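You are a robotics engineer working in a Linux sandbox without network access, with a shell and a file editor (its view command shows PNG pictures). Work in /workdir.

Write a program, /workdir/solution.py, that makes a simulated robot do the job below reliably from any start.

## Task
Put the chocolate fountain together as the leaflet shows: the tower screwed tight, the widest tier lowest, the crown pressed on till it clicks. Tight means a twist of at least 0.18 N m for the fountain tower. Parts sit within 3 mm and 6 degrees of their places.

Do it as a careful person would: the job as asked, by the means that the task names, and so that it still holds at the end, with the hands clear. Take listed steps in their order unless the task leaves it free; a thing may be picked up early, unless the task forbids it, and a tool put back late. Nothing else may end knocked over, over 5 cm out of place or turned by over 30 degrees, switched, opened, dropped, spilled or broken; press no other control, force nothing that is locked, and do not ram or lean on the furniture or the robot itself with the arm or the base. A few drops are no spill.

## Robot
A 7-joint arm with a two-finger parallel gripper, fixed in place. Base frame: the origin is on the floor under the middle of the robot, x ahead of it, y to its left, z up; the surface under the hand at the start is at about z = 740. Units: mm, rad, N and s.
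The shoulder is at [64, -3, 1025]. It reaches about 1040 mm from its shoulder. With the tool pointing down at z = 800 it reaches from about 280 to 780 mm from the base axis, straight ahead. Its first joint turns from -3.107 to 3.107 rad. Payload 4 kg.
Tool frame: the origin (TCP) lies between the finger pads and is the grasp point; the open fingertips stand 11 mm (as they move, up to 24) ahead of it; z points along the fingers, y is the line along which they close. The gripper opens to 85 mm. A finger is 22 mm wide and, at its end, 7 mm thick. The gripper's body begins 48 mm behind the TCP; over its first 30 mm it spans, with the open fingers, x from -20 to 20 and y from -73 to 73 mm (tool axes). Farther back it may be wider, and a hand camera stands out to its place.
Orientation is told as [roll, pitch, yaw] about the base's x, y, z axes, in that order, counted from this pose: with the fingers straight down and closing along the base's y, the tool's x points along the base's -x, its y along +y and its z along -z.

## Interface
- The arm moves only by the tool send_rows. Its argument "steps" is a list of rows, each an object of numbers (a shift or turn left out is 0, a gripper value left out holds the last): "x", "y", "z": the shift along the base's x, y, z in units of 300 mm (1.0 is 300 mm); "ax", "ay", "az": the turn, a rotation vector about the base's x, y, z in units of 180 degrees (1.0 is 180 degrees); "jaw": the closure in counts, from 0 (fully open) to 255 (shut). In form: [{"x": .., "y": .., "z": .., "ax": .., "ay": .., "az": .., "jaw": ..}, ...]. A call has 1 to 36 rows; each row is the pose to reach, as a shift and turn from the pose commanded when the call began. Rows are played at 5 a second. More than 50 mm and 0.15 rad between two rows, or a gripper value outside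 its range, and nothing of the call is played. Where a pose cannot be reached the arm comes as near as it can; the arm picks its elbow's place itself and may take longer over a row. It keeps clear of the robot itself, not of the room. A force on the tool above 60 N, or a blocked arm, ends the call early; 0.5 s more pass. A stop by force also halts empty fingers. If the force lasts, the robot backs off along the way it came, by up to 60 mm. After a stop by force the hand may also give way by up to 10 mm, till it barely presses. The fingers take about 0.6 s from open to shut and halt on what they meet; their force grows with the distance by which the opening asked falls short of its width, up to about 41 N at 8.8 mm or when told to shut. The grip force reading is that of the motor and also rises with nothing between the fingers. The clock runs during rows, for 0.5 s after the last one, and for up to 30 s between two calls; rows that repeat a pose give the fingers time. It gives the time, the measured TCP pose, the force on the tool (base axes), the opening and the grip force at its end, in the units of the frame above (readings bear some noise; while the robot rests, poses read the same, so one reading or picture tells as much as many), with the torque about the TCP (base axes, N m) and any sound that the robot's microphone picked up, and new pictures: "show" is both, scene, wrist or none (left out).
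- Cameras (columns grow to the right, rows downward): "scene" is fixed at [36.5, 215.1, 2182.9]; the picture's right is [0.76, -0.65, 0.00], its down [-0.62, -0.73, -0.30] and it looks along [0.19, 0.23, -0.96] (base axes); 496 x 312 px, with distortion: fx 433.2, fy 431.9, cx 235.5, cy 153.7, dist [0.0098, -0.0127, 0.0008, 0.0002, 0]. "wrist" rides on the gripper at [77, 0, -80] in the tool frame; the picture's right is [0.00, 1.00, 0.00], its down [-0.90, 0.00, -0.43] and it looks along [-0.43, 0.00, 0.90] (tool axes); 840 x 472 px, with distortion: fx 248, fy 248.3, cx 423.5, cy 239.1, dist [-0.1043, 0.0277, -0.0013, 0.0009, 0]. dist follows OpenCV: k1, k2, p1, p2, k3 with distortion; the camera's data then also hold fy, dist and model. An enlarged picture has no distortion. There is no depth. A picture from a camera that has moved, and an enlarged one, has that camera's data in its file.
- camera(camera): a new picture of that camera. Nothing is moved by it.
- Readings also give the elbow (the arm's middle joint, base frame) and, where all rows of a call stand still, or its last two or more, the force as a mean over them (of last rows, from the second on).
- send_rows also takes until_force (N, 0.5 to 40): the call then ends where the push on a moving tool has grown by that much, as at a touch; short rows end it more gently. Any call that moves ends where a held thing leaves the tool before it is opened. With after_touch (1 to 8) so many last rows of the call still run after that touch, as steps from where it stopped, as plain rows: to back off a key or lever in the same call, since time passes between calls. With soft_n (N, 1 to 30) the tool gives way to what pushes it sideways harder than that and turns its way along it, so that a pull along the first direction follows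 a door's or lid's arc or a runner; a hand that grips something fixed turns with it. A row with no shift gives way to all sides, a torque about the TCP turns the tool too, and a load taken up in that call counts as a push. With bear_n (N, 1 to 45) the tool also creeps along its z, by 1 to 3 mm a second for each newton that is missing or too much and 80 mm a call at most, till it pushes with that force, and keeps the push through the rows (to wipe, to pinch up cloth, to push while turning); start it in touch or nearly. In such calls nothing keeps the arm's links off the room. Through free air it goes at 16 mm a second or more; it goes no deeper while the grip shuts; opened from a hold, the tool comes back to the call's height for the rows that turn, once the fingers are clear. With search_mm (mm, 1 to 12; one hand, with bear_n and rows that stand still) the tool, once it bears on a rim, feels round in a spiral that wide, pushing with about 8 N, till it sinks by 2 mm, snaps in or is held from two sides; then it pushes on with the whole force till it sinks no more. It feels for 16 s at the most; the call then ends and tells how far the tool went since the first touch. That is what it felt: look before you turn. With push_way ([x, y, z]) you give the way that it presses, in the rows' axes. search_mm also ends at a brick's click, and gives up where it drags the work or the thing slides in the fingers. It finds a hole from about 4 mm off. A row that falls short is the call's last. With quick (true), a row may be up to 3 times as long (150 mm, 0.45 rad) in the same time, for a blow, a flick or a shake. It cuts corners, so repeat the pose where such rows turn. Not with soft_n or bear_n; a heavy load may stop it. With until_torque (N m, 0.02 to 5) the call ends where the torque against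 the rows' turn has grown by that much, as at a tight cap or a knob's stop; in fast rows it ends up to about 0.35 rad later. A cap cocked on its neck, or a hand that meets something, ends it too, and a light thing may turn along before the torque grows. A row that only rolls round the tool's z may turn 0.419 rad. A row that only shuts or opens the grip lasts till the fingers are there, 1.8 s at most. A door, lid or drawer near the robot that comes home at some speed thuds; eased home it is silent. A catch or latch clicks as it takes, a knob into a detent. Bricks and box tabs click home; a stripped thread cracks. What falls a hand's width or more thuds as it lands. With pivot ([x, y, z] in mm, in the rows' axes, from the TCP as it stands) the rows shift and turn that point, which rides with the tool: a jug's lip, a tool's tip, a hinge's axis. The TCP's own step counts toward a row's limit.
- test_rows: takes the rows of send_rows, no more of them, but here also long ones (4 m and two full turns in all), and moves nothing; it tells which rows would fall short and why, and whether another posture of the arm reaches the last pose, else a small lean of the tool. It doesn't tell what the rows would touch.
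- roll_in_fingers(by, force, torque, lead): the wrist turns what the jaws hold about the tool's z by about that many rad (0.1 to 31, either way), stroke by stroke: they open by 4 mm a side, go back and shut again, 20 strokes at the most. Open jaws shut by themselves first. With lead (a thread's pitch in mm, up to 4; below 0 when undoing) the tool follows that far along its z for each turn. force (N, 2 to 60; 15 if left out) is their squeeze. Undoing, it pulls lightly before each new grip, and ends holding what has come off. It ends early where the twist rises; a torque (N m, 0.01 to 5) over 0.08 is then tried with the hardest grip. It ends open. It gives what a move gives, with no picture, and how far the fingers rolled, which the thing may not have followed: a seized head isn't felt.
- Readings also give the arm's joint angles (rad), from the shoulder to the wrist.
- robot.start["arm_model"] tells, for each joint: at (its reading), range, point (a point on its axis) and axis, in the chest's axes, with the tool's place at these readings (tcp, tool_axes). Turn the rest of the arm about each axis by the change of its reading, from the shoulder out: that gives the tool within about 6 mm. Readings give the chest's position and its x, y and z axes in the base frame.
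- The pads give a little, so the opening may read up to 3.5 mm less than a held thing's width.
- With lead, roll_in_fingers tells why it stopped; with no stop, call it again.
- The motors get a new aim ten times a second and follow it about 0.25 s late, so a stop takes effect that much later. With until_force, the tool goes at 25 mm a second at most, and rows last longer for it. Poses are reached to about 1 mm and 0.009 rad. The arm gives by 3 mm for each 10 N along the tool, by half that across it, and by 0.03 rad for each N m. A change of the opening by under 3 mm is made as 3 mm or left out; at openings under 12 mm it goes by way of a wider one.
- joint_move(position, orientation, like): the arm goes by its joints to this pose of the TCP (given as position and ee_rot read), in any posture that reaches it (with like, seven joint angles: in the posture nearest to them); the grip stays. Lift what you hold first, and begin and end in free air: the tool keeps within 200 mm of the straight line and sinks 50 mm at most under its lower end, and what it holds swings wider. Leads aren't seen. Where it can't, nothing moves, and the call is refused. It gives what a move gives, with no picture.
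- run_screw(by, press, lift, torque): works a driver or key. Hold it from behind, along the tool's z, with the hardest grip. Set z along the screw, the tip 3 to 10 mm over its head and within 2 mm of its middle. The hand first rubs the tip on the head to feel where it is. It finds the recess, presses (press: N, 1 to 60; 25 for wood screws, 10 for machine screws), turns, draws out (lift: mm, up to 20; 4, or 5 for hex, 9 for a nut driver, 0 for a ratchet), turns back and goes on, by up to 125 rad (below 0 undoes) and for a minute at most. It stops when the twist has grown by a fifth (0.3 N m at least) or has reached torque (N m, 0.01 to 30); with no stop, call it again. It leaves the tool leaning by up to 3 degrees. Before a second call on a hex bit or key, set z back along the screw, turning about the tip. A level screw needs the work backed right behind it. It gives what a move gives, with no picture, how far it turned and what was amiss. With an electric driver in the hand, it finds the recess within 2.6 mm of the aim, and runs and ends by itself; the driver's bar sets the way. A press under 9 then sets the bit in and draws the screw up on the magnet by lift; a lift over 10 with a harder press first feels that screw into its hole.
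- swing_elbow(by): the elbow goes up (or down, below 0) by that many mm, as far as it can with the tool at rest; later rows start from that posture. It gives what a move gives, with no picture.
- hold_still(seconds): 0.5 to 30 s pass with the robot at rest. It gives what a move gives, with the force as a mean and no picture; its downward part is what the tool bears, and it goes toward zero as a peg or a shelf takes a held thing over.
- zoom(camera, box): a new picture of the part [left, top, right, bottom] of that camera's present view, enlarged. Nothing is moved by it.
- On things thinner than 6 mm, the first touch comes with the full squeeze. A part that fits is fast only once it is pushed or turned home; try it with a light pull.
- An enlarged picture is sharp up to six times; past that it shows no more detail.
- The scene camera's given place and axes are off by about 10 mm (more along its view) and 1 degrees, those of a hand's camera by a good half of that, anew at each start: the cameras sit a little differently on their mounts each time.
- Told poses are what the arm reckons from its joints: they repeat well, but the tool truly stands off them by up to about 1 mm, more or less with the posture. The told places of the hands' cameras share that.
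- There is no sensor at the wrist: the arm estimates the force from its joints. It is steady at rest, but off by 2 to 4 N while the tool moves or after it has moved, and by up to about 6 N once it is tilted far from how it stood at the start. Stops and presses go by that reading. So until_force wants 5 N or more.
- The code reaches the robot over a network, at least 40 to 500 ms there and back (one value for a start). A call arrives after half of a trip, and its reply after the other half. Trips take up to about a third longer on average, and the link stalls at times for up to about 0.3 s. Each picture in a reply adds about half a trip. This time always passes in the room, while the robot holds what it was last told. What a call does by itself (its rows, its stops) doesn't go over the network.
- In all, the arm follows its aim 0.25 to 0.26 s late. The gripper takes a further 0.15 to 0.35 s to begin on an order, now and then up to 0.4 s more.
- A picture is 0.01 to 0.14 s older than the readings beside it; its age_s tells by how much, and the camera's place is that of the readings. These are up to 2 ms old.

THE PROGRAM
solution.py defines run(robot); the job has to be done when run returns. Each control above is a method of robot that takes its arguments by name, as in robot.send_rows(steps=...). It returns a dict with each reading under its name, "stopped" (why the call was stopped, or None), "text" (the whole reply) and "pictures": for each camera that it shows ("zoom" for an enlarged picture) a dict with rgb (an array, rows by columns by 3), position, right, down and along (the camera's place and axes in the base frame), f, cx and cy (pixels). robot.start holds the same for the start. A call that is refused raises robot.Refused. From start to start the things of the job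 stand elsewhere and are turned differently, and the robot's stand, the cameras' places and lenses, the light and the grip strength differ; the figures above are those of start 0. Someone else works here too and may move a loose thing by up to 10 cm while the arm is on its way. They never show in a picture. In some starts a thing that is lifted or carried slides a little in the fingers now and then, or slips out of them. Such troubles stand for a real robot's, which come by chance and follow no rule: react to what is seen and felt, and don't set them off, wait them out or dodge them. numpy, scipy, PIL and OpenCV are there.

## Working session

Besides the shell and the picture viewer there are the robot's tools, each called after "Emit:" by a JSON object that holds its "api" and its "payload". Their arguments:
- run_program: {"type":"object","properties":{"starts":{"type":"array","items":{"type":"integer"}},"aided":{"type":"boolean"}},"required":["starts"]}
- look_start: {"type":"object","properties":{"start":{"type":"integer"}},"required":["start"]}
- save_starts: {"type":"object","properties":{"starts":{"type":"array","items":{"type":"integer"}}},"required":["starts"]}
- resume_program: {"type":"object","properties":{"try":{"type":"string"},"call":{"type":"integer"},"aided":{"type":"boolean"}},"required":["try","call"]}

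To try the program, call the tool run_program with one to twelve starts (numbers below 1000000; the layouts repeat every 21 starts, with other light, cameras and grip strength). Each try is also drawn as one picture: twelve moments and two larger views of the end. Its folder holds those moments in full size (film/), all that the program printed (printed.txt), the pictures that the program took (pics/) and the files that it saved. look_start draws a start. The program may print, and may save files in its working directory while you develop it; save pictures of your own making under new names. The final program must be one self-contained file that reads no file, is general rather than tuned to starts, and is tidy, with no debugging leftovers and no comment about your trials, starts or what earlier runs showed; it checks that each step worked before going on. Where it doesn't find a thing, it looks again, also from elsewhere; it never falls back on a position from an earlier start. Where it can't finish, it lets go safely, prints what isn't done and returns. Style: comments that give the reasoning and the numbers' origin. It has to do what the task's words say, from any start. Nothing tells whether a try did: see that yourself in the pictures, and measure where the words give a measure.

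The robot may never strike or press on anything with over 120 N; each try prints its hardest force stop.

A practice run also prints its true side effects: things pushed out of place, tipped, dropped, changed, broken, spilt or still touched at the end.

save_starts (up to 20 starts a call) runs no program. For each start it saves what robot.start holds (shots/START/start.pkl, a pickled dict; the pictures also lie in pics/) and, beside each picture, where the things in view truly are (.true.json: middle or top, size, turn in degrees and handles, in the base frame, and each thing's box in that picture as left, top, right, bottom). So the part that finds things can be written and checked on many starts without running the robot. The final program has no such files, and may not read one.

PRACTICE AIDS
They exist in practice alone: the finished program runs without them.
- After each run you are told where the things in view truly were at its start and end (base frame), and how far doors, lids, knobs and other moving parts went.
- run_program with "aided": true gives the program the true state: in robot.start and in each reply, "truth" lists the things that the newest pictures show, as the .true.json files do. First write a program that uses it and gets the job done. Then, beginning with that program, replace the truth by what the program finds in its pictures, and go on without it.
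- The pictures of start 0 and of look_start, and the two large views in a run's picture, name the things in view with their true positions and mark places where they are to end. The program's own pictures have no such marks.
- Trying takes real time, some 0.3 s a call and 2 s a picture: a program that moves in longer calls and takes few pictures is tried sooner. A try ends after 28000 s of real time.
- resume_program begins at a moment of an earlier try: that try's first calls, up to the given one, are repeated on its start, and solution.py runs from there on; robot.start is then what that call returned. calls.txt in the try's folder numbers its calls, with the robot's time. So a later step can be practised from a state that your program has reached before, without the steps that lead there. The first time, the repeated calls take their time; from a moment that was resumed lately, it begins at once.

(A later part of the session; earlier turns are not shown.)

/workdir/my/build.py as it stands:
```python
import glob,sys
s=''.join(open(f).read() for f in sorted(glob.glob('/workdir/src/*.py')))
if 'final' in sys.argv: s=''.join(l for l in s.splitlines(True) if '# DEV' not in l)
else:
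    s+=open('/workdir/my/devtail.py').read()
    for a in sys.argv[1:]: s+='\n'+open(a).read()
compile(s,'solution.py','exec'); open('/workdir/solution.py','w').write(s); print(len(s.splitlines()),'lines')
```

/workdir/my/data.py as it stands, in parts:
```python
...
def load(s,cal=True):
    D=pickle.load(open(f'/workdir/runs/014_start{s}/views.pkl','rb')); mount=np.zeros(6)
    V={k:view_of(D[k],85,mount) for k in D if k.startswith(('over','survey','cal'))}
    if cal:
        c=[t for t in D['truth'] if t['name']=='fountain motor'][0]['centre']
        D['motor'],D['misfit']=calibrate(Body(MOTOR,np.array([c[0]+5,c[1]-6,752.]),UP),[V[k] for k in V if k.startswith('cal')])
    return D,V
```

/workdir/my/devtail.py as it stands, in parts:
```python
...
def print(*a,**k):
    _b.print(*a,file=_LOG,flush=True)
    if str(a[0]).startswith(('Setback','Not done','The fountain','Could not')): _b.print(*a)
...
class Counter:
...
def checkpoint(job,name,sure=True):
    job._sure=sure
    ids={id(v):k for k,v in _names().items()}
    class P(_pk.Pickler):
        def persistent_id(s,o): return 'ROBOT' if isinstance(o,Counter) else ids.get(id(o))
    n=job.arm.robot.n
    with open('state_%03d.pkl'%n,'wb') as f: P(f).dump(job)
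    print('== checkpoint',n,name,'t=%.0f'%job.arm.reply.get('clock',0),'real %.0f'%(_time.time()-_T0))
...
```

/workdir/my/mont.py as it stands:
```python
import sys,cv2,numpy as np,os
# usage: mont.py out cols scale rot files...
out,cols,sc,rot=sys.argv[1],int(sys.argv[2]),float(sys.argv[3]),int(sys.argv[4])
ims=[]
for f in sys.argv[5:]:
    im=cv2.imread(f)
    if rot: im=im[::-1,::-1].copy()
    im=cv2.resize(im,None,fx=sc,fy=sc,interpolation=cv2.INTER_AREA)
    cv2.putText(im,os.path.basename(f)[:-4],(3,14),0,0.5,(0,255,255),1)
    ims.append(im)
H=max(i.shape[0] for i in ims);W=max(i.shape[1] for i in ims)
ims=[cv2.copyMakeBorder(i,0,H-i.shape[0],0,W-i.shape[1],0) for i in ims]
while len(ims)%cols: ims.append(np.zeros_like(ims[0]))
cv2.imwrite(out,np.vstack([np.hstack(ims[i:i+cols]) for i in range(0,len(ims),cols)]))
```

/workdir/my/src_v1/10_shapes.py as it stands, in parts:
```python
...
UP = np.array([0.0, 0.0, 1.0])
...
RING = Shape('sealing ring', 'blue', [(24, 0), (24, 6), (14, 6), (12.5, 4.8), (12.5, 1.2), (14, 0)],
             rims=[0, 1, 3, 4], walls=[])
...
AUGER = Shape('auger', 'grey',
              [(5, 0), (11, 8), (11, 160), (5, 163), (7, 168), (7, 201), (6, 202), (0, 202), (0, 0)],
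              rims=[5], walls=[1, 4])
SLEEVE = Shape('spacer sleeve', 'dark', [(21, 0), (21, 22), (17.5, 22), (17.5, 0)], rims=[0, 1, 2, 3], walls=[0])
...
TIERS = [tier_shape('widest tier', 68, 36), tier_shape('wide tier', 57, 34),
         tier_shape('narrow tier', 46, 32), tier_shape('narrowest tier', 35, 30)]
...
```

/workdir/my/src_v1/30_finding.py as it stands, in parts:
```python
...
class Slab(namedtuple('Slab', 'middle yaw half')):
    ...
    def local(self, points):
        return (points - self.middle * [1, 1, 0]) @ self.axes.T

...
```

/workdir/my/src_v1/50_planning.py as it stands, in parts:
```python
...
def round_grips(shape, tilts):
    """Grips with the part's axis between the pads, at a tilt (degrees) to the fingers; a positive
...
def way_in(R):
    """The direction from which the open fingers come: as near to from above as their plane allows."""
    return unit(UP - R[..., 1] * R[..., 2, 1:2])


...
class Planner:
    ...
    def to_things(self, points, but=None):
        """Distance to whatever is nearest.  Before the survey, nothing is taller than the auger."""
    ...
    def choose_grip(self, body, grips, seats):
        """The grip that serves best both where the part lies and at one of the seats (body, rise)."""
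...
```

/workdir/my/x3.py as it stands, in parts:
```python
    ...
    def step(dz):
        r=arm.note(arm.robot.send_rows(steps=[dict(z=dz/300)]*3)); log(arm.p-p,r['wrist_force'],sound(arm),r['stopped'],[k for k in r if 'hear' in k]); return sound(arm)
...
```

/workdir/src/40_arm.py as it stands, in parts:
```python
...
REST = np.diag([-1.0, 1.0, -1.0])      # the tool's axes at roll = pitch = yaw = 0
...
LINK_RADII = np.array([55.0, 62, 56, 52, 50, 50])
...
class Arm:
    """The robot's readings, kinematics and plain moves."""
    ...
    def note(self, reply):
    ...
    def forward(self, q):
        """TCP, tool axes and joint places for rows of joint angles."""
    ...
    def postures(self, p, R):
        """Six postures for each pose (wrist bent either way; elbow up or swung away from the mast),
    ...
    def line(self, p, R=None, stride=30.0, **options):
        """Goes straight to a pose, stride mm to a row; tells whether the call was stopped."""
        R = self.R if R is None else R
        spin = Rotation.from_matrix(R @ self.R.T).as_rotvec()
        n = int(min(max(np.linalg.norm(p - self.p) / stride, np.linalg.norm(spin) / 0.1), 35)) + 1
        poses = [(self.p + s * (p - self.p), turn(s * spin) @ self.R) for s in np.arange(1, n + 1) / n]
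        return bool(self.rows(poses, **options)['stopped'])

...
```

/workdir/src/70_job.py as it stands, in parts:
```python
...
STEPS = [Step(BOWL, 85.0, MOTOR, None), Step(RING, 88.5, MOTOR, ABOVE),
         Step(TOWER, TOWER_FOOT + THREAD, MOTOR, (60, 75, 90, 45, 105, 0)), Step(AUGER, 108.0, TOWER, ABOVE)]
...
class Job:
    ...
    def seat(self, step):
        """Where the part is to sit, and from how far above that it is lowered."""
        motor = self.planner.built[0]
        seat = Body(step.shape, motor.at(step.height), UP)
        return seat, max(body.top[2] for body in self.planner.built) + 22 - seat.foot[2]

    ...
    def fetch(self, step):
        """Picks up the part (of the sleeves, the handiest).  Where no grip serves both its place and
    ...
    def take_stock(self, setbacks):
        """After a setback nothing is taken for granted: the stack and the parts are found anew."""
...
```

View /workdir/my/m.png

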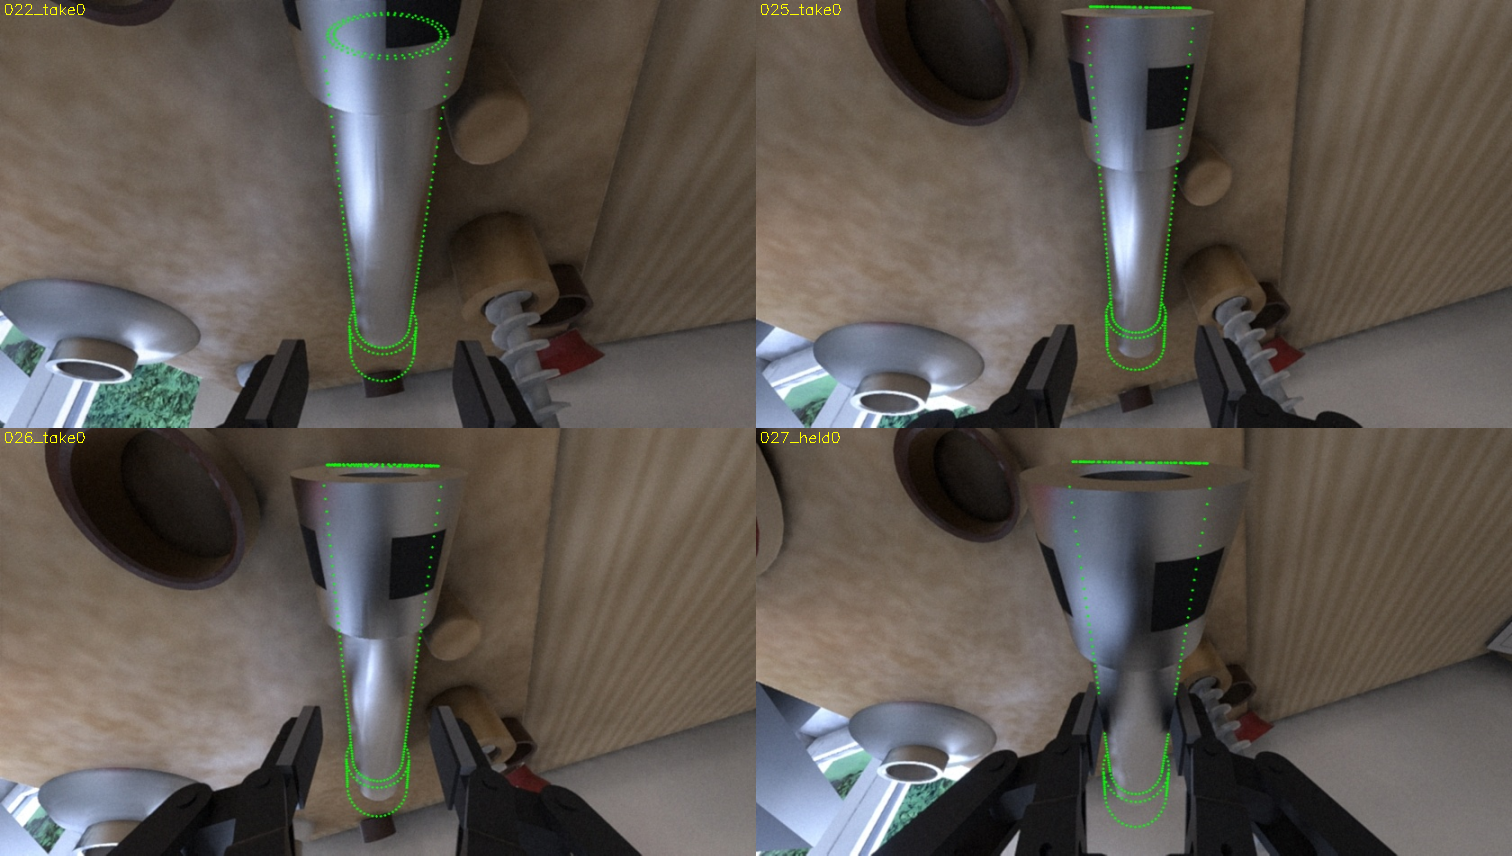

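```bash
cd /workdir && f(){ echo "--- $1"; sed -n "$2p" runs/025_start$1/printed.txt | grep -v "TRUTH.*\(motor\|tier\|sleeve\|crown\|board\|auger\|leaflet\|bowl\|ring\)\|found \(crown\|wid\|narrow\|auger\|spacer\)\|dbg.*held" | cut -c1-170; }; f 2 106,165; f 2 290,430 | grep -v "^stack\|dbg" | head -60; f 5 445,455;  f 7 372,381
```

```text
--- 2
  TRUTH fountain tower [361.0, 586.0, 772.0] [744.0, 801.0] tilt 92 yaw -103.0
== checkpoint 123 sealing ring t=279 real 419
stack 0.55 0.71 [1.33 0.62 1.77]
  vantage 20.37 0.15 0.0 88
  vantage -19.66 0.08 0.0 88
  on stack [ 0.42  0.19 -0.81] 0.4 0.96 0.98
    [dbg 020 check]
stack 0.52 0.63 [-0.18  0.4   1.19]
  found tower foot [263.6 577.7 782.8] tilt 89.7 az 4 0.58
    [dbg 021 survey]
stack 0.52 0.6 [-0.08 -0.34  1.33]
  found tower foot [263.4 578.  779. ] tilt 88.2 az 4 0.53
    [dbg 022 survey]
stack 0.49 0.64 [-0.14  0.08  1.24]
    [dbg 023 survey]
== checkpoint 167 tower t=381 real 551
Setback: the tower is not to be seen.
--- 2
  TRUTH fountain tower [361.0, 586.0, 772.0] [744.0, 801.0] tilt 92 yaw -103.0
  found tower foot [263.6 577.9 782.6] tilt 89.5 az 4 0.6
  found tower foot [263.5 578.5 779.5] tilt 88.4 az 4 0.53
  found tower foot [456.4 591.7 775.8] tilt 91.9 az -177 0.75
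== checkpoint 293 tower t=763 real 929
Setback: there is no room to grip the tower.
  TRUTH fountain tower [361.0, 586.0, 772.0] [744.0, 801.0] tilt 92 yaw -103.0
== checkpoint 294 tower t=763 real 938
  vantage 20.35 -0.2 0.0 54
  vantage -20.81 0.56 0.0 54
  on stack [-1.89  0.67  6.2 ] 0.64 0.04 0.0
  TRUTH fountain tower [361.0, 586.0, 772.0] [744.0, 801.0] tilt 92 yaw -103.0
  found tower foot [263.3 578.5 781. ] tilt 88.9 az 4 0.53
  found tower foot [456.2 591.7 775.8] tilt 91.7 az -177 0.75
== checkpoint 335 tower t=888 real 1039
grip tower True 5.68 tilt 90.0 [-75.     0.    16.91] open 52
  seen tower foot [457.3 590.3 774.7] tilt 91.3 az -177 moved [ 1.02 -0.99 -0.49] 0.84 0.91
  seen tower foot [457.2 590.4 774.8] tilt 91.5 az -177 moved [-0.02 -0.04 -0.13] 0.85 0.86
  gap 32.9 41.9 [-0.7, 1.1, 0.0]
  held [-1.02 -0.56 -2.77] [-0.02 -3.41 -0.29] y -1.55 -0.01 0.82 0.17
Setback: the place is out of reach.
  TRUTH fountain tower [361.0, 586.0, 832.0] [803.0, 861.0] tilt 92 yaw -102.0
== checkpoint 346 tower t=936 real 1054
  route 1 [0.55 1.13 0.03 1.1  0.2  0.39 2.19]
  held [-1.81 -0.41  4.61] [-0.    3.    0.64] y -0.89 0.0 0.86 0.66
  held [-0.35  0.11  0.7 ] [-0.    0.49 -0.02] y -0.81 -0.0 0.84 0.85
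  down stopped in row 14: the force o [-0.09  0.48 -0.62] [-2.5, 2.4, 3.7] [0.14, 0.17, -0.4]
== checkpoint 367 tower t=978 real 1075
grip tower True 1.64 tilt 90.0 [-100.      0.     11.91] open 52
  seen tower foot [188.5 725.5 750.8] tilt 0.4 az -137 moved [ 0.77  0.85 -0.65] 0.77 0.0
  seen tower foot [188.5 725.5 750.7] tilt 0.3 az -133 moved [-0.01 -0.06 -0.09] 0.75 0.0
  gap 32.9 41.7 [-3.3, 1.7, 4.4]
  held [ 0.3   0.31 -0.43] [-0.   -0.01 -0.26] y -0.8 -0.0 0.87 0.0
  route 2 [1.35 1.1  0.01 0.42 0.19 3.25 2.02]
REFUSED [ 1.5   0.96  0.01  1.36  1.74  0.61 -2.1 ] [ 1.16  0.82  0.    1.41  1.72 -0.18 -1.76]
  SWING [ 1.16  0.82  0.    1.41  1.72 -0.18 -1.76] [ 0.88  0.89 -0.52  1.4   1.36  0.13 -1.13] None
REFUSED [ 1.16  0.82  0.    1.41  1.72 -0.18 -1.76] [ 0.82  0.68  0.    1.47  1.69 -0.97 -1.42]
  SWING [ 0.82  0.68  0.    1.47  1.69 -0.97 -1.42] [ 0.23  1.32 -1.68  1.44  0.96  0.58  0.12] None
REFUSED [ 0.82  0.68  0.    1.47  1.69 -0.97 -1.42] [ 0.48  0.54  0.    1.52  1.67 -1.76 -1.08]
  NOTE 1015.2 None stopped in row 12: the arm was blocked (forearm on something outside); the commanded pose is now the measured one [ 302.9  609.1 1120.8] 32.9
  SWING [ 0.48  0.54  0.    1.52  1.67 -1.76 -1.08] [ 0.16  1.42 -1.9   1.46  0.87  0.74  0.34] stopped in row 12: the arm was blocked (forearm on something outside); the
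Setback: the arm fell short on its way: stopped in row 12: the arm was blocked (forearm on something outside); the commanded pose is now the measured one.
--- 5
  seen narrowest tier foot [415.6  96.1 752.5] tilt 0.2 az -116 moved [-0.09 -0.04 -0.07] 0.83 0.64
    [dbg 095 take]
  gap 44.4 23.8 [1.6, 0.9, -2.8]
  held [ 0.79  0.28 -0.28] [-0.12 -0.01 -0.12] y 0.61 -0.0 0.82 0.78
  route 1 [0.08 0.88 0.06 0.29 1.88 2.4  0.94]
REFUSED [ 0.78  0.52  0.04  1.79  1.22  0.39 -2.41] [ 0.76  0.24  0.02  1.75  1.81 -0.35 -2.17]
  SWING [ 0.76  0.24  0.02  1.75  1.81 -0.35 -2.17] [-0.09  0.53 -1.27  1.72  1.16  0.25 -1.22] None
REFUSED [ 0.76  0.24  0.02  1.75  1.81 -0.35 -2.17] [ 0.73 -0.04  0.    1.72  2.41 -1.1  -1.92]
  NOTE 1051.5 None stopped in row 18: the arm was blocked (upper arm on something outside); the commanded pose is now the measured one [ 332.8  497.  1204.2] 44.4
  SWING [ 0.73 -0.04  0.    1.72  2.41 -1.1  -1.92] [-0.22  0.76 -1.86  1.71  1.    0.68 -0.52] stopped in row 18: the arm was blocked (upper arm on something outside); t
--- 7
== checkpoint 423 spacer sleeve t=989 real 954
grip spacer sleeve True 4.49 tilt 60.0 [-15.18   0.    19.73] open 60
  seen spacer sleeve foot [391.6 319.1 750.9] tilt 0.7 az 114 moved [ 0.41  1.73 -2.23] 0.85 0.97
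    [dbg 071 take]
  seen spacer sleeve foot [391.3 319.  750.6] tilt 0.8 az 110 moved [-0.27 -0.02 -0.31] 0.86 0.96
    [dbg 072 take]
  NOTE 1018.8 None stopped in row 7: the arm was blocked (forearm on something outside); the commanded pose is now the measured one [392.8 335.8 795.7] 59.1
  touch stopped in row 7: the arm was blocked (forearm on something outside); the commanded pose is now the measured one [ 2.82  7.04 22.2 ] [-1.3, 1.8, 0.6]
```

```bash
cd /workdir && grep -h "REFUSED" runs/02[2-5]_*/printed.txt | cut -c1-130; grep -h -i "refus" runs/025_start2/calls.txt | head -3 | cut -c1-400; sed -n 1,3p runs/025_start2/calls.txt | cut -c1-300; grep -c "joint_move" runs/025_start*/calls.txt; grep -h "SWING" runs/025_*/printed.txt | cut -c1-125 | sort | uniq | wc -l;  grep -h "SWING" runs/025_*/printed.txt | cut -c1-125 | shuf -n 25 --random-source=solution.py
```

```text
REFUSED [ 1.08  0.39 -0.53  1.44 -0.54  0.21  0.44] [ 1.25  0.51 -0.54  1.37 -1.21 -0.77  0.79]
REFUSED [ 1.07  0.27 -0.04  1.94 -1.66 -0.47  0.96] [ 1.02  0.21 -0.02  1.84 -1.17  0.11  0.98]
REFUSED [ 1.5   0.96  0.01  1.36  1.74  0.61 -2.1 ] [ 1.16  0.82  0.    1.41  1.72 -0.18 -1.76]
REFUSED [ 1.16  0.82  0.    1.41  1.72 -0.18 -1.76] [ 0.82  0.68  0.    1.47  1.69 -0.97 -1.42]
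REFUSED [ 0.82  0.68  0.    1.47  1.69 -0.97 -1.42] [ 0.48  0.54  0.    1.52  1.67 -1.76 -1.08]
REFUSED [ 0.49  0.08 -0.39  1.53  0.53  0.64 -0.1 ] [ 0.38  0.11 -0.26  1.59  1.08 -0.14 -0.45]
REFUSED [ 0.38  0.11 -0.26  1.59  1.08 -0.14 -0.45] [ 0.28  0.13 -0.13  1.64  1.62 -0.93 -0.79]
REFUSED [ 0.58  0.97  0.09  1.5   1.59  0.43 -1.96] [ 0.45  0.76  0.06  1.55  1.78 -0.33 -1.62]
REFUSED [ 0.45  0.76  0.06  1.55  1.78 -0.33 -1.62] [ 0.32  0.54  0.03  1.6   1.97 -1.09 -1.29]
REFUSED [ 0.52  0.68  0.03  1.48  1.2   0.21 -1.7 ] [ 0.42  0.54  0.02  1.52  1.54 -0.46 -1.49]
REFUSED [ 0.97  0.43 -0.86  1.43 -1.9  -0.44  1.92] [ 0.94  0.32 -0.57  1.3  -1.28  0.31  1.36]
REFUSED [ 0.7   0.23 -0.06  1.24  0.84  0.45 -0.28] [ 0.65  0.29 -0.04  1.35  1.29 -0.24 -0.54]
REFUSED [ 0.68  0.08  0.08  2.    0.65  0.05 -0.38] [ 0.57  0.14  0.04  1.9   1.3  -0.71 -0.76]
REFUSED [ 0.79  0.5   0.02  2.07 -1.26 -0.23  0.77] [ 0.66  0.28  0.01  1.96 -1.17  0.51  1.28]
REFUSED [ 0.78  0.52  0.04  1.79  1.22  0.39 -2.41] [ 0.76  0.24  0.02  1.75  1.81 -0.35 -2.17]
REFUSED [ 0.76  0.24  0.02  1.75  1.81 -0.35 -2.17] [ 0.73 -0.04  0.    1.72  2.41 -1.1  -1.92]
REFUSED [ 0.87  0.67  0.02  1.49  1.35  0.43 -2.  ] [ 0.81  0.33  0.01  1.71  1.83 -0.24 -1.88]
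REFUSED [ 0.99  0.31 -0.69  1.23 -1.59 -0.11  1.66] [ 0.96  0.24 -0.46  1.16 -1.08  0.53  1.19]
REFUSED [ 0.75  0.24 -0.05  1.13  0.85  0.35 -0.33] [ 0.71  0.31 -0.03  1.18  1.29 -0.38 -0.61]
REFUSED [ 1.03  0.69 -0.02  1.68 -1.21 -1.35 -0.18] [ 1.16  0.74  0.    1.91 -0.54 -1.44 -0.16]
REFUSED [ 1.43  0.73 -0.51  1.51  1.24  1.68 -1.92] [ 1.73  0.89  0.    1.87  1.67  1.81 -2.6 ]
REFUSED [ 1.55  0.78  0.02  1.44  0.92  1.82 -2.55] [ 1.73  1.06  0.01  1.84  1.64  1.82 -2.73]
1 4.7 s send_rows
2 8.5 s joint_move
3 11.5 s joint_move
runs/025_start1/calls.txt:190
runs/025_start10/calls.txt:79
runs/025_start2/calls.txt:370
runs/025_start3/calls.txt:335
runs/025_start4/calls.txt:99
runs/025_start5/calls.txt:244
runs/025_start6/calls.txt:81
runs/025_start7/calls.txt:404
runs/025_start8/calls.txt:125
runs/025_start9/calls.txt:160
25
  SWING [ 1.14  0.01  0.    1.91  0.21  0.49 -0.29] [ 0.78  0.03 -0.36  1.9   0.22  0.48 -0.3 ] None
  SWING [ 1.14  0.01  0.    1.91  0.21  0.49 -0.29] [ 0.79  0.03 -0.36  1.89  0.24  0.49 -0.32] None
  SWING [ 0.54  0.01  0.    1.67 -0.09  1.12  0.27] [ 0.24  0.03 -0.3   1.66 -0.08  1.12  0.26] None
  SWING [ 0.71  0.31 -0.03  1.18  1.29 -0.38 -0.61] [ 0.47  0.34 -0.4   1.17  1.36 -0.29 -0.56] None
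  SWING [ 0.16  0.02  0.    1.66 -0.22  1.19  0.69] [ 0.61  0.01  0.46  1.67 -0.24  1.19  0.72] None
  SWING [ 0.28  0.13 -0.13  1.64  1.62 -0.93 -0.79] [-0.24  0.19 -0.75  1.62  1.73 -0.81 -0.82] None
  SWING [ 0.45  0.76  0.06  1.55  1.78 -0.33 -1.62] [-0.02  0.92 -0.8   1.52  1.23  0.26 -0.68] None
  SWING [ 0.82 -0.02 -0.12  1.87 -0.    0.61  0.02] [ 0.52 -0.01 -0.42  1.86 -0.01  0.61  0.04] None
  SWING [ 0.32  0.54  0.03  1.6   1.97 -1.09 -1.29] [-0.18  1.03 -1.12  1.54  1.12  0.37 -0.32] stopped in row 8: the held th
  SWING [ 0.73 -0.04  0.    1.72  2.41 -1.1  -1.92] [-0.22  0.76 -1.86  1.71  1.    0.68 -0.52] stopped in row 18: the arm wa
  SWING [ 0.76  0.24  0.02  1.75  1.81 -0.35 -2.17] [-0.09  0.53 -1.27  1.72  1.16  0.25 -1.22] None
  SWING [ 1.29 -0.02  0.    1.94  0.16  0.48 -0.22] [ 0.7  -0.   -0.57  1.92  0.15  0.48 -0.2 ] None
  SWING [ 1.29 -0.02  0.    1.94  0.16  0.48 -0.22] [ 0.68 -0.   -0.59  1.92  0.13  0.48 -0.18] None
  SWING [ 0.48  0.54  0.    1.52  1.67 -1.76 -1.08] [ 0.16  1.42 -1.9   1.46  0.87  0.74  0.34] stopped in row 12: the arm wa
  SWING [ 1.14  0.01  0.    1.91  0.21  0.49 -0.29] [ 0.79  0.03 -0.36  1.89  0.24  0.49 -0.32] None
  SWING [ 1.29 -0.02  0.    1.94  0.16  0.48 -0.22] [ 0.74 -0.   -0.53  1.92  0.13  0.48 -0.18] None
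  SWING [ 1.29 -0.02  0.    1.94  0.16  0.48 -0.22] [ 0.76 -0.01 -0.52  1.93  0.15  0.48 -0.2 ] None
  SWING [ 1.29 -0.02  0.    1.94  0.16  0.48 -0.22] [ 0.7  -0.   -0.58  1.92  0.14  0.48 -0.19] None
  SWING [ 1.29 -0.02  0.    1.94  0.16  0.48 -0.22] [ 0.68 -0.   -0.6   1.92  0.15  0.48 -0.21] None
  SWING [ 0.82 -0.02 -0.12  1.87 -0.    0.61  0.03] [ 0.52 -0.01 -0.42  1.86 -0.01  0.61  0.03] None
  SWING [ 1.29 -0.02  0.    1.94  0.16  0.48 -0.22] [ 0.72 -0.   -0.55  1.92  0.13  0.48 -0.19] None
  SWING [ 1.16  0.82  0.    1.41  1.72 -0.18 -1.76] [ 0.88  0.89 -0.52  1.4   1.36  0.13 -1.13] None
  SWING [ 1.29 -0.02  0.    1.94  0.16  0.48 -0.22] [ 0.7  -0.01 -0.57  1.93  0.12  0.47 -0.18] None
  SWING [ 1.14  0.01  0.    1.91  0.21  0.49 -0.29] [ 0.78  0.03 -0.36  1.89  0.22  0.49 -0.3 ] None
  SWING [ 0.82  0.68  0.    1.47  1.69 -0.97 -1.42] [ 0.23  1.32 -1.68  1.44  0.96  0.58  0.12] None
```

```bash
cd /workdir && cat > my/x4.py <<'EOF'
def run(robot):
    arm=Arm(robot)
    def jm(q,like=True):
        p,R,_=arm.forward(np.array(q,float))
        try:
            r=arm.note(robot.joint_move(position=p[0].tolist(),orientation=Rotation.from_matrix(R[0]@REST).as_euler('xyz').tolist(),**(dict(like=list(q)) if like else {})))
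            _b.print('ok',np.array(q),arm.q,r['clock']); return True
        except robot.Refused as e:
            _b.print('NO',np.array(q),str(e)[:260])
    arm.line(arm.p+150*UP)
    for a,b in (([0.7,0.23,-0.06,1.24,0.84,0.45,-0.28],[0.65,0.29,-0.04,1.35,1.29,-0.24,-0.54]),
                ([0.78,0.52,0.04,1.79,1.22,0.39,-2.41],[0.76,0.24,0.02,1.75,1.81,-0.35,-2.17])):
        jm(a) or jm(a,False)
        jm(b)
        jm(b[:5]+[-0.6,b[6]])
        jm(b[:5]+[-1.0,b[6]])
        jm(a)
EOF
python3 my/build.py my/x4.py
```

```text
1719 lines
```

Emit:
{"api": "run_program", "payload": {"starts": [0], "aided": true}}

```text
start 0: the program ran to its end; ended at 40 s after 11 calls; force stops 0; side effects: none; picture: runs/026_start0/film.png
truly, at the start (base frame, mm): fountain motor middle [261.0, 524.0, 806.0], turned -45.0 degrees; fountain bowl middle [114.0, 788.0, 773.0], turned -45.0 degrees; sealing ring middle [263.0, 719.0, 763.0], turned -45.0 degrees; spiral auger middle [523.0, 456.0, 853.0], turned -45.0 degrees; widest tier middle [85.0, 596.0, 770.0], turned -45.0 degrees; spacer sleeve middle [226.0, 380.0, 763.0], turned 138.0 degrees; wide tier middle [329.0, 344.0, 769.0], turned -45.0 degrees; spacer sleeve middle [611.0, 320.0, 763.0], turned -144.0 degrees; narrow tier middle [-34.0, 688.0, 768.0], turned -45.0 degrees; spacer sleeve middle [543.0, 357.0, 763.0], turned -42.0 degrees; narrowest tier middle [411.0, 243.0, 767.0], turned -45.0 degrees; fountain tower middle [429.0, 513.0, 772.0], turned -118.0 degrees; fountain crown middle [496.0, 197.0, 766.0], turned -34.0 degrees; fountain board middle [275.0, 538.0, 766.0], turned -45.0 degrees
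truly, at the end (base frame, mm): fountain motor middle [261.0, 524.0, 806.0], turned -45.0 degrees; fountain bowl middle [114.0, 788.0, 773.0], turned -45.0 degrees; sealing ring middle [263.0, 719.0, 763.0], turned -45.0 degrees; spiral auger middle [523.0, 456.0, 853.0], turned -45.0 degrees; widest tier middle [85.0, 596.0, 770.0], turned -45.0 degrees; spacer sleeve middle [226.0, 380.0, 763.0], turned 138.0 degrees; wide tier middle [329.0, 344.0, 769.0], turned -45.0 degrees; spacer sleeve middle [611.0, 320.0, 763.0], turned -144.0 degrees; narrow tier middle [-34.0, 688.0, 768.0], turned -45.0 degrees; spacer sleeve middle [543.0, 357.0, 763.0], turned -42.0 degrees; narrowest tier middle [411.0, 243.0, 767.0], turned -45.0 degrees; fountain tower middle [429.0, 513.0, 772.0], turned -118.0 degrees; fountain crown middle [496.0, 197.0, 766.0], turned -34.0 degrees; fountain board middle [275.0, 538.0, 766.0], turned -45.0 degrees
ok [ 0.7   0.23 -0.06  1.24  0.84  0.45 -0.28] [ 0.74  0.23 -0.01  1.24  0.83  0.44 -0.28] 9.7
ok [ 0.65  0.29 -0.04  1.35  1.29 -0.24 -0.54] [ 0.62  0.29 -0.08  1.35  1.26 -0.23 -0.5 ] 12.5
ok [ 0.65  0.29 -0.04  1.35  1.29 -0.6  -0.54] [ 0.61  0.29 -0.11  1.35  1.29 -0.58 -0.52] 14.4
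ok [ 0.65  0.29 -0.04  1.35  1.29 -1.   -0.54] [ 0.62  0.29 -0.08  1.35  1.31 -0.99 -0.55] 16.5
ok [ 0.7   0.23 -0.06  1.24  0.84  0.45 -0.28] [ 0.69  0.23 -0.07  1.24  0.84  0.45 -0.28] 21.5
ok [ 0.78  0.52  0.04  1.79  1.22  0.39 -2.41] [ 0.77  0.52  0.03  1.79  1.22  0.39 -2.41] 28.5
ok [ 0.76  0.24  0.02  1.75  1.81 -0.35 -2.17] [ 0.73  0.24 -0.02  1.75  1.81 -0.33 -2.17] 31.5
ok [ 0.76  0.24  0.02  1.75  1.81 -0.6  -2.17] [ 0.74  0.24 -0.01  1.75  1.82 -0.59 -2.18] 33.1
ok [ 0.76  0.24  0.02  1.75  1.81 -1.   -2.17] [ 0.73  0.24 -0.02  1.75  1.82 -0.98 -2.17] 35.1
ok [ 0.78  0.52  0.04  1.79  1.22  0.39 -2.41] [ 0.76  0.52  0.02  1.78  1.22  0.4  -2.4 ] 40.0
```

```bash
cd /workdir && cat > my/x4.py <<'EOF'
def run(robot):
    job=Job(Counter(robot)); arm=job.arm
    job.take_stock(0); checkpoint(job,'x')
    job.fetch(STEPS[-1])
    def jm(q,like=True):
        p,R,_=arm.forward(np.array(q,float))
        try:
            r=arm.note(robot.joint_move(position=p[0].tolist(),orientation=Rotation.from_matrix(R[0]@REST).as_euler('xyz').tolist(),**(dict(like=list(q)) if like else {})))
            _b.print('ok',np.array(q),arm.q,r['clock']); return True
        except robot.Refused as e:
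            _b.print('NO',np.array(q),str(e)[:300])
    arm.line(arm.p+350*UP)
    for a,b in (([0.7,0.23,-0.06,1.24,0.84,0.45,-0.28],[0.65,0.29,-0.04,1.35,1.29,-0.24,-0.54]),
                ([0.78,0.52,0.04,1.79,1.22,0.39,-2.41],[0.76,0.24,0.02,1.75,1.81,-0.35,-2.17])):
        jm(a) or jm(a,False)
        jm(b) or jm(b[:5]+[-0.6,b[6]]) or jm(b[:5]+[-1.0,b[6]])
        jm(a)
EOF
python3 my/build.py my/x4.py
```

```text
1719 lines
```

Emit:
{"api": "run_program", "payload": {"starts": [0], "aided": true}}

```text
start 0: the program ran to its end; ended at 118 s after 57 calls; force stops 0; side effects: choc crown is still touched; picture: runs/027_start0/film.png
truly, at the start (base frame, mm): fountain motor middle [261.0, 524.0, 806.0], turned -45.0 degrees; fountain bowl middle [114.0, 788.0, 773.0], turned -45.0 degrees; sealing ring middle [263.0, 719.0, 763.0], turned -45.0 degrees; spiral auger middle [523.0, 456.0, 853.0], turned -45.0 degrees; widest tier middle [85.0, 596.0, 770.0], turned -45.0 degrees; spacer sleeve middle [226.0, 380.0, 763.0], turned 138.0 degrees; wide tier middle [329.0, 344.0, 769.0], turned -45.0 degrees; spacer sleeve middle [611.0, 320.0, 763.0], turned -144.0 degrees; narrow tier middle [-34.0, 688.0, 768.0], turned -45.0 degrees; spacer sleeve middle [543.0, 357.0, 763.0], turned -42.0 degrees; narrowest tier middle [411.0, 243.0, 767.0], turned -45.0 degrees; fountain tower middle [429.0, 513.0, 772.0], turned -118.0 degrees; fountain crown middle [496.0, 197.0, 766.0], turned -34.0 degrees; fountain board middle [275.0, 538.0, 766.0], turned -45.0 degrees
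truly, at the end (base frame, mm): fountain motor middle [261.0, 524.0, 806.0], turned -45.0 degrees; fountain bowl middle [114.0, 788.0, 773.0], turned -45.0 degrees; sealing ring middle [263.0, 719.0, 763.0], turned -45.0 degrees; spiral auger middle [523.0, 456.0, 853.0], turned -45.0 degrees; widest tier middle [85.0, 596.0, 770.0], turned -45.0 degrees; spacer sleeve middle [226.0, 380.0, 763.0], turned 138.0 degrees; wide tier middle [329.0, 344.0, 769.0], turned -45.0 degrees; spacer sleeve middle [611.0, 320.0, 763.0], turned -144.0 degrees; narrow tier middle [-34.0, 688.0, 768.0], turned -45.0 degrees; spacer sleeve middle [543.0, 357.0, 763.0], turned -42.0 degrees; narrowest tier middle [411.0, 243.0, 767.0], turned -45.0 degrees; fountain tower middle [424.0, 516.0, 772.0], turned 159.0 degrees; fountain crown middle [605.0, 351.0, 938.0], turned 8.0 degrees; fountain board middle [275.0, 538.0, 766.0], turned -45.0 degrees
ok [ 0.7   0.23 -0.06  1.24  0.84  0.45 -0.28] [ 0.69  0.23 -0.07  1.24  0.86  0.45 -0.29] 108.2
NO [ 0.65  0.29 -0.04  1.35  1.29 -0.24 -0.54] it found no way there; nothing moved
NO [ 0.65  0.29 -0.04  1.35  1.29 -0.6  -0.54] it found no way there; nothing moved
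NO [ 0.65  0.29 -0.04  1.35  1.29 -1.   -0.54] it found no way there; nothing moved
ok [ 0.7   0.23 -0.06  1.24  0.84  0.45 -0.28] [ 0.69  0.23 -0.07  1.24  0.85  0.45 -0.29] 109.6
ok [ 0.78  0.52  0.04  1.79  1.22  0.39 -2.41] [ 0.77  0.52  0.03  1.78  1.22  0.4  -2.4 ] 116.6
NO [ 0.76  0.24  0.02  1.75  1.81 -0.35 -2.17] it found no way there; nothing moved
NO [ 0.76  0.24  0.02  1.75  1.81 -0.6  -2.17] it found no way there; nothing moved
NO [ 0.76  0.24  0.02  1.75  1.81 -1.   -2.17] it found no way there; nothing moved
ok [ 0.78  0.52  0.04  1.79  1.22  0.39 -2.41] [ 0.77  0.52  0.02  1.78  1.22  0.4  -2.4 ] 118.1
```

```bash
cd /workdir && cat > my/st.py <<'EOF'
# offline: sources + restore of a saved state
exec(open('/workdir/my/dev.py').read())
import pickle as _pk
class Dummy:
    start={}; Refused=type('Refused',(Exception,),{}); n=0
def _names():
    d={k:v for k,v in globals().items() if isinstance(v,(type,Shape)) and k not in('tier','Rotation')}
    d.update({'T%d'%i:t for i,t in enumerate(TIERS)}); return d
def state(path):
    N=_names(); N['ROBOT']=Dummy()
    class U(_pk.Unpickler):
        def persistent_load(s,k): return N[k]
    return U(open('/workdir/runs/'+path,'rb')).load()
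def truth(*a): pass
def checkpoint(*a): pass
EOF
cat > my/t10.py <<'EOF'
exec(open('/workdir/my/st.py').read())
job=state('025_start7/state_423.pkl'); pl=job.planner; arm=job.arm; step=job.steps[0]
for body in pl.loose:
    if body.shape is SLEEVE:
        cost,ch=pl.choose_grip(body,list(round_grips(SLEEVE,step.tilts)),[job.seat(step)])
        if ch is None: print('none',body.foot); continue
        plan=ch[2]; print(body.foot,cost,plan.p,plan.q,plan.R[:,2])
        for d in (0,38):
            p=plan.p-d*way_in(plan.R); q,c,links=arm.postures(p[None],plan.R[None]); k=np.abs(q[:,0]-plan.q).sum(1).argmin()
            print(links[k,0]); print(pl.to_things(links[k,0])-LINK_RADII, 'wrist',p-310*plan.R[:,2])
print(pl.built[0].foot, pl.bench.table)
EOF
python3 my/t10.py; ls runs/025_start7/film
```

```text
[391.14 317.76 753.16] 4.494742564270903 [389.48 326.5  836.41] [ 1.11  1.22  0.    0.93 -2.62 -1.88  0.51] [ 0.11 -0.85 -0.52]
[[ 192.68  264.74 1133.8 ]
 [ 236.9   352.98 1170.17]
 [ 260.51  400.08 1135.84]
 [ 284.11  447.18 1101.5 ]
 [ 307.72  494.28 1067.17]
 [ 331.32  541.38 1032.83]]
[131.12 222.83 281.51 297.5  248.05 186.08] wrist [354.93 588.48 998.5 ]
[[ 195.63  270.43 1114.51]
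 [ 240.85  360.57 1144.44]
 [ 263.71  406.16 1107.65]
 [ 286.58  451.75 1070.86]
 [ 309.44  497.34 1034.08]
 [ 332.31  542.92  997.29]]
[137.54 231.38 288.38 266.86 230.97 169.49] wrist [355.17 588.51 960.5 ]
[222.88 424.46 752.  ] Slab(middle=array([303.1 , 478.45, 752.  ]), yaw=np.float64(-0.790216497861324), half=array([457.25, 270.  ]))
00_0s.png
01_34s.png
02_69s.png
03_141s.png
04_236s.png
05_355s.png
06_583s.png
07_826s.png
08_1136s.png
09_1331s.png
10_1560s.png
11_1804s.png
```

```bash
cd /workdir && d=runs/025_start7/dbg; ls $d/106_*; python3 my/mont.py my/m.png 3 0.62 0 $d/106_survey?.jpg $d/106_survey10.jpg
```

```text
runs/025_start7/dbg/106_survey.pkl
runs/025_start7/dbg/106_survey0.jpg
runs/025_start7/dbg/106_survey1.jpg
runs/025_start7/dbg/106_survey10.jpg
runs/025_start7/dbg/106_survey2.jpg
runs/025_start7/dbg/106_survey3.jpg
runs/025_start7/dbg/106_survey4.jpg
runs/025_start7/dbg/106_survey5.jpg
runs/025_start7/dbg/106_survey6.jpg
runs/025_start7/dbg/106_survey7.jpg
runs/025_start7/dbg/106_survey8.jpg
runs/025_start7/dbg/106_survey9.jpg
```

View /workdir/my/m.png

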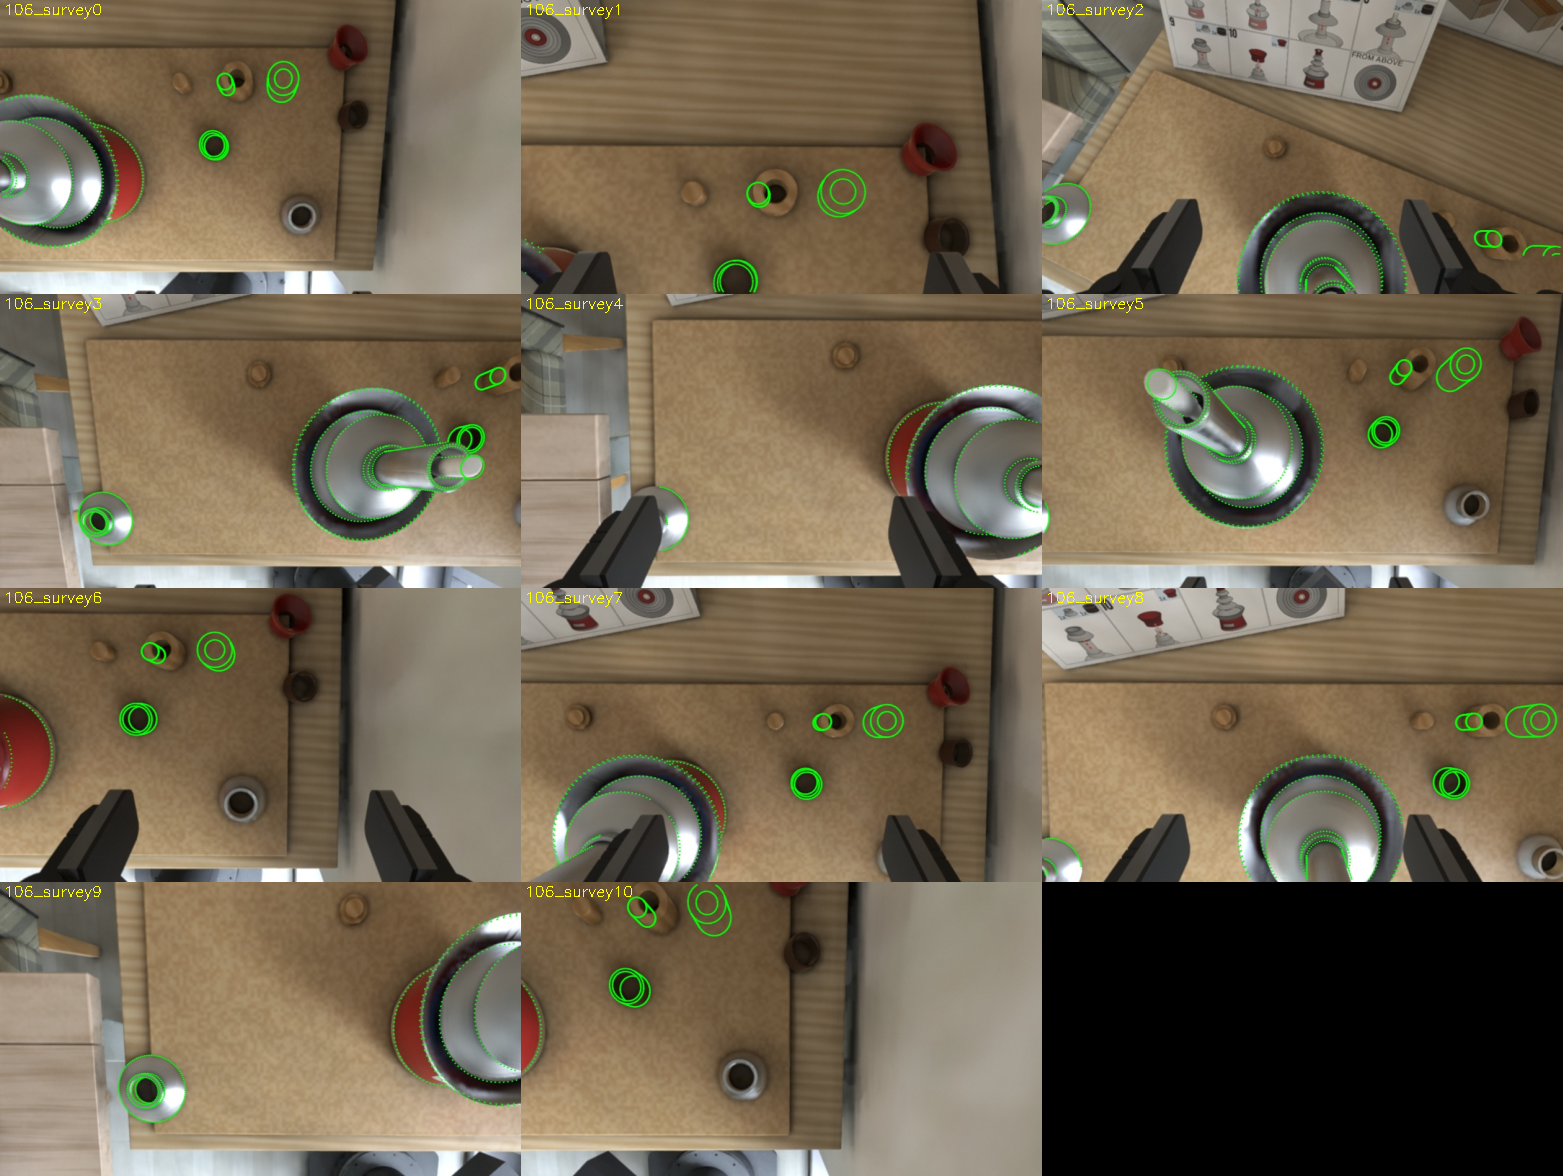

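```bash
cd /workdir && cat > my/t11.py <<'EOF'
exec(open('/workdir/my/st.py').read())
import re,json,collections
for s in range(1,11):
    d='025_start%d'%s
    f=sorted(glob.glob('/workdir/runs/%s/state_*.pkl'%d))[1]
    job=state(d+'/'+os.path.basename(f)); b=job.planner.bench
    aug=[x for x in job.planner.loose if x.shape is AUGER]; ring=[x for x in job.planner.loose if x.shape is RING]
    print(s,'yaw %.1f %.1f'%(np.degrees(b.board.yaw),np.degrees(b.table.yaw)),'board in table',b.table.local(b.board.middle)[:2],b.table.half,'auger',b.board.local(aug[0].foot)[:2]-(234,115),'ring',b.board.local(ring[0].foot)[:2]-(-136,118), 'motor',b.board.local(job.planner.built[0].foot)[:2],len(job.planner.loose))
M=collections.defaultdict(list)
for f in glob.glob('/workdir/runs/025_*/printed.txt'):
    name=None
    for l in open(f):
        m=re.match(r'  seen (.*) foot.* ([\d.]+) ([\d.]+)$',l)
        if m: M['seen '+m[1]].append(float(m[2]))
        m=re.match(r'== checkpoint \d+ (.*) t=',l)
        if m: name=m[1]
        m=re.match(r'  (held|on stack|guide) .* ([\d.]+) ([\d.]+)$',l)
        if m: M[m[1]+' '+name].append(float(m[2]))
for k in sorted(M): v=np.sort(M[k]); print('%-26s'%k,len(v),v[:12] if len(v)>12 else v,'med',np.median(v))
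EOF
python3 my/t11.py
```

```text
1 yaw -45.4 -45.1 board in table [  3.96 -80.02] [456.88 270.  ] auger [-0.2   0.09] ring [0.22 2.48] motor [ -5.46 -82.18] 12
2 yaw -45.2 -45.0 board in table [ 47.   -70.21] [456.12 270.  ] auger [-245.39  129.75] ring [-46.84   1.7 ] motor [-52.47 -41.11] 9
3 yaw -45.2 -45.2 board in table [  1. -70.] [457.25 270.  ] auger [ 0.22 -0.39] ring [0.46 1.87] motor [  10.3  -116.98] 12
4 yaw -44.1 -44.8 board in table [-47.   -70.62] [457.62 270.  ] auger [54.33  0.13] ring [54.6   2.22] motor [ 53.93 -19.61] 12
5 yaw -45.0 -45.0 board in table [ -1. -63.] [458.38 270.  ] auger [ 0.96 -0.34] ring [0.74 1.71] motor [ -0.13 -20.35] 11
6 yaw -45.7 -45.0 board in table [ 14.95 -74.2 ] [457.62 270.  ] auger [2.   0.02] ring [1.48 2.13] motor [  0.65 -19.81] 12
7 yaw -45.3 -45.3 board in table [ 49. -76.] [457.25 270.  ] auger [-66.55   0.05] ring [-65.71   2.74] motor [-67.5  -19.12] 10
8 yaw -45.0 -45.0 board in table [  1. -71.] [458. 270.] auger [-0.08 -2.12] ring [0.48 2.38] motor [ -1.08 -19.28] 12
9 yaw -91.0 -90.0 board in table [-19.05 -72.67] [458. 270.] auger [ 1.01 -0.86] ring [0.87 2.1 ] motor [ -0.1  -19.98] 12
10 yaw -44.8 -45.1 board in table [  1. -70.] [458.75 270.  ] auger [-0.   -2.19] ring [0.44 3.01] motor [ -0.94 -19.41] 12
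guide auger                4 [0.56 0.85 0.88 0.89] med 0.865
guide bowl                 10 [0.66 0.7  0.72 0.73 0.73 0.73 0.74 0.74 0.77 0.77] med 0.73
guide crown                2 [0.65 0.89] med 0.77
guide narrow tier          3 [0.76 0.83 0.87] med 0.83
guide narrowest tier       2 [0.78 0.81] med 0.795
guide sealing ring         7 [0.72 0.73 0.75 0.79 0.8  0.9  0.92] med 0.79
guide spacer sleeve        9 [0.62 0.75 0.87 0.9  0.9  0.9  0.91 0.91 0.97] med 0.9
guide tower                7 [0.75 0.77 0.78 0.8  0.81 0.88 0.95] med 0.8
guide wide tier            4 [0.78 0.87 0.88 0.9 ] med 0.875
guide widest tier          4 [0.74 0.76 0.85 0.86] med 0.8049999999999999
held auger                 16 [0.56 0.66 0.68 0.75 0.77 0.79 0.88 0.9  0.9  0.9  0.9  0.91] med 0.9
held bowl                  42 [0.67 0.67 0.69 0.7  0.7  0.72 0.72 0.72 0.73 0.73 0.73 0.73] med 0.75
held crown                 8 [0.93 0.93 0.94 0.94 0.95 0.95 0.96 0.97] med 0.945
held narrow tier           12 [0.75 0.8  0.87 0.87 0.87 0.88 0.88 0.89 0.89 0.89 0.89 0.89] med 0.88
held narrowest tier        9 [0.82 0.82 0.88 0.89 0.92 0.92 0.92 0.94 0.94] med 0.92
held sealing ring          51 [0.81 0.84 0.86 0.86 0.91 0.91 0.91 0.92 0.92 0.92 0.92 0.92] med 0.94
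held spacer sleeve         41 [0.77 0.77 0.79 0.79 0.79 0.79 0.8  0.8  0.8  0.8  0.81 0.81] med 0.83
held tower                 52 [0.27 0.34 0.35 0.36 0.36 0.37 0.38 0.38 0.39 0.39 0.39 0.4 ] med 0.595
held wide tier             16 [0.76 0.77 0.77 0.78 0.79 0.79 0.81 0.84 0.84 0.85 0.86 0.86] med 0.84
held widest tier           17 [0.78 0.79 0.81 0.81 0.82 0.82 0.83 0.85 0.85 0.85 0.86 0.86] med 0.85
on stack auger             11 [0.35 0.37 0.39 0.41 0.41 0.5  0.51 0.68 0.75 0.76 0.99] med 0.5
on stack bowl              10 [0.69 0.69 0.71 0.71 0.73 0.74 0.74 0.75 0.75 0.76] med 0.735
on stack crown             2 [0.94 0.96] med 0.95
on stack narrow tier       3 [0.75 0.76 0.84] med 0.76
on stack narrowest tier    2 [0.81 0.9 ] med 0.855
on stack sealing ring      14 [0.22 0.25 0.25 0.26 0.26 0.26 0.3  0.89 0.96 0.96 0.96 0.97] med 0.595
on stack spacer sleeve     22 [0.45 0.47 0.48 0.49 0.49 0.59 0.62 0.63 0.64 0.65 0.65 0.67] med 0.66
on stack tower             19 [0.04 0.04 0.04 0.05 0.18 0.19 0.19 0.19 0.19 0.69 0.78 0.79] med 0.69
on stack wide tier         4 [0.7  0.79 0.79 0.85] med 0.79
on stack widest tier       4 [0.82 0.82 0.83 0.84] med 0.825
seen auger                 13 [0.2  0.58 0.63 0.64 0.67 0.67 0.7  0.84 0.85 0.89 0.89 0.92] med 0.7
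seen bowl                  20 [0.64 0.64 0.64 0.64 0.64 0.66 0.67 0.68 0.69 0.69 0.69 0.69] med 0.69
seen crown                 4 [0.96 0.98 0.99 0.99] med 0.985
seen narrow tier           6 [0.76 0.76 0.8  0.8  0.81 0.81] med 0.8
seen narrowest tier        4 [0.83 0.83 0.93 0.94] med 0.88
seen sealing ring          34 [0.88 0.89 0.92 0.93 0.93 0.93 0.93 0.93 0.94 0.94 0.95 0.96] med 0.96
seen spacer sleeve         41 [0.23 0.26 0.34 0.38 0.39 0.4  0.4  0.82 0.82 0.83 0.83 0.83] med 0.85
seen tower                 30 [0.34 0.35 0.44 0.51 0.51 0.52 0.64 0.66 0.7  0.73 0.74 0.75] med 0.81
seen wide tier             8 [0.78 0.78 0.84 0.85 0.85 0.86 0.92 0.92] med 0.85
seen widest tier           8 [0.76 0.77 0.77 0.79 0.8  0.83 0.93 0.94] med 0.795
```

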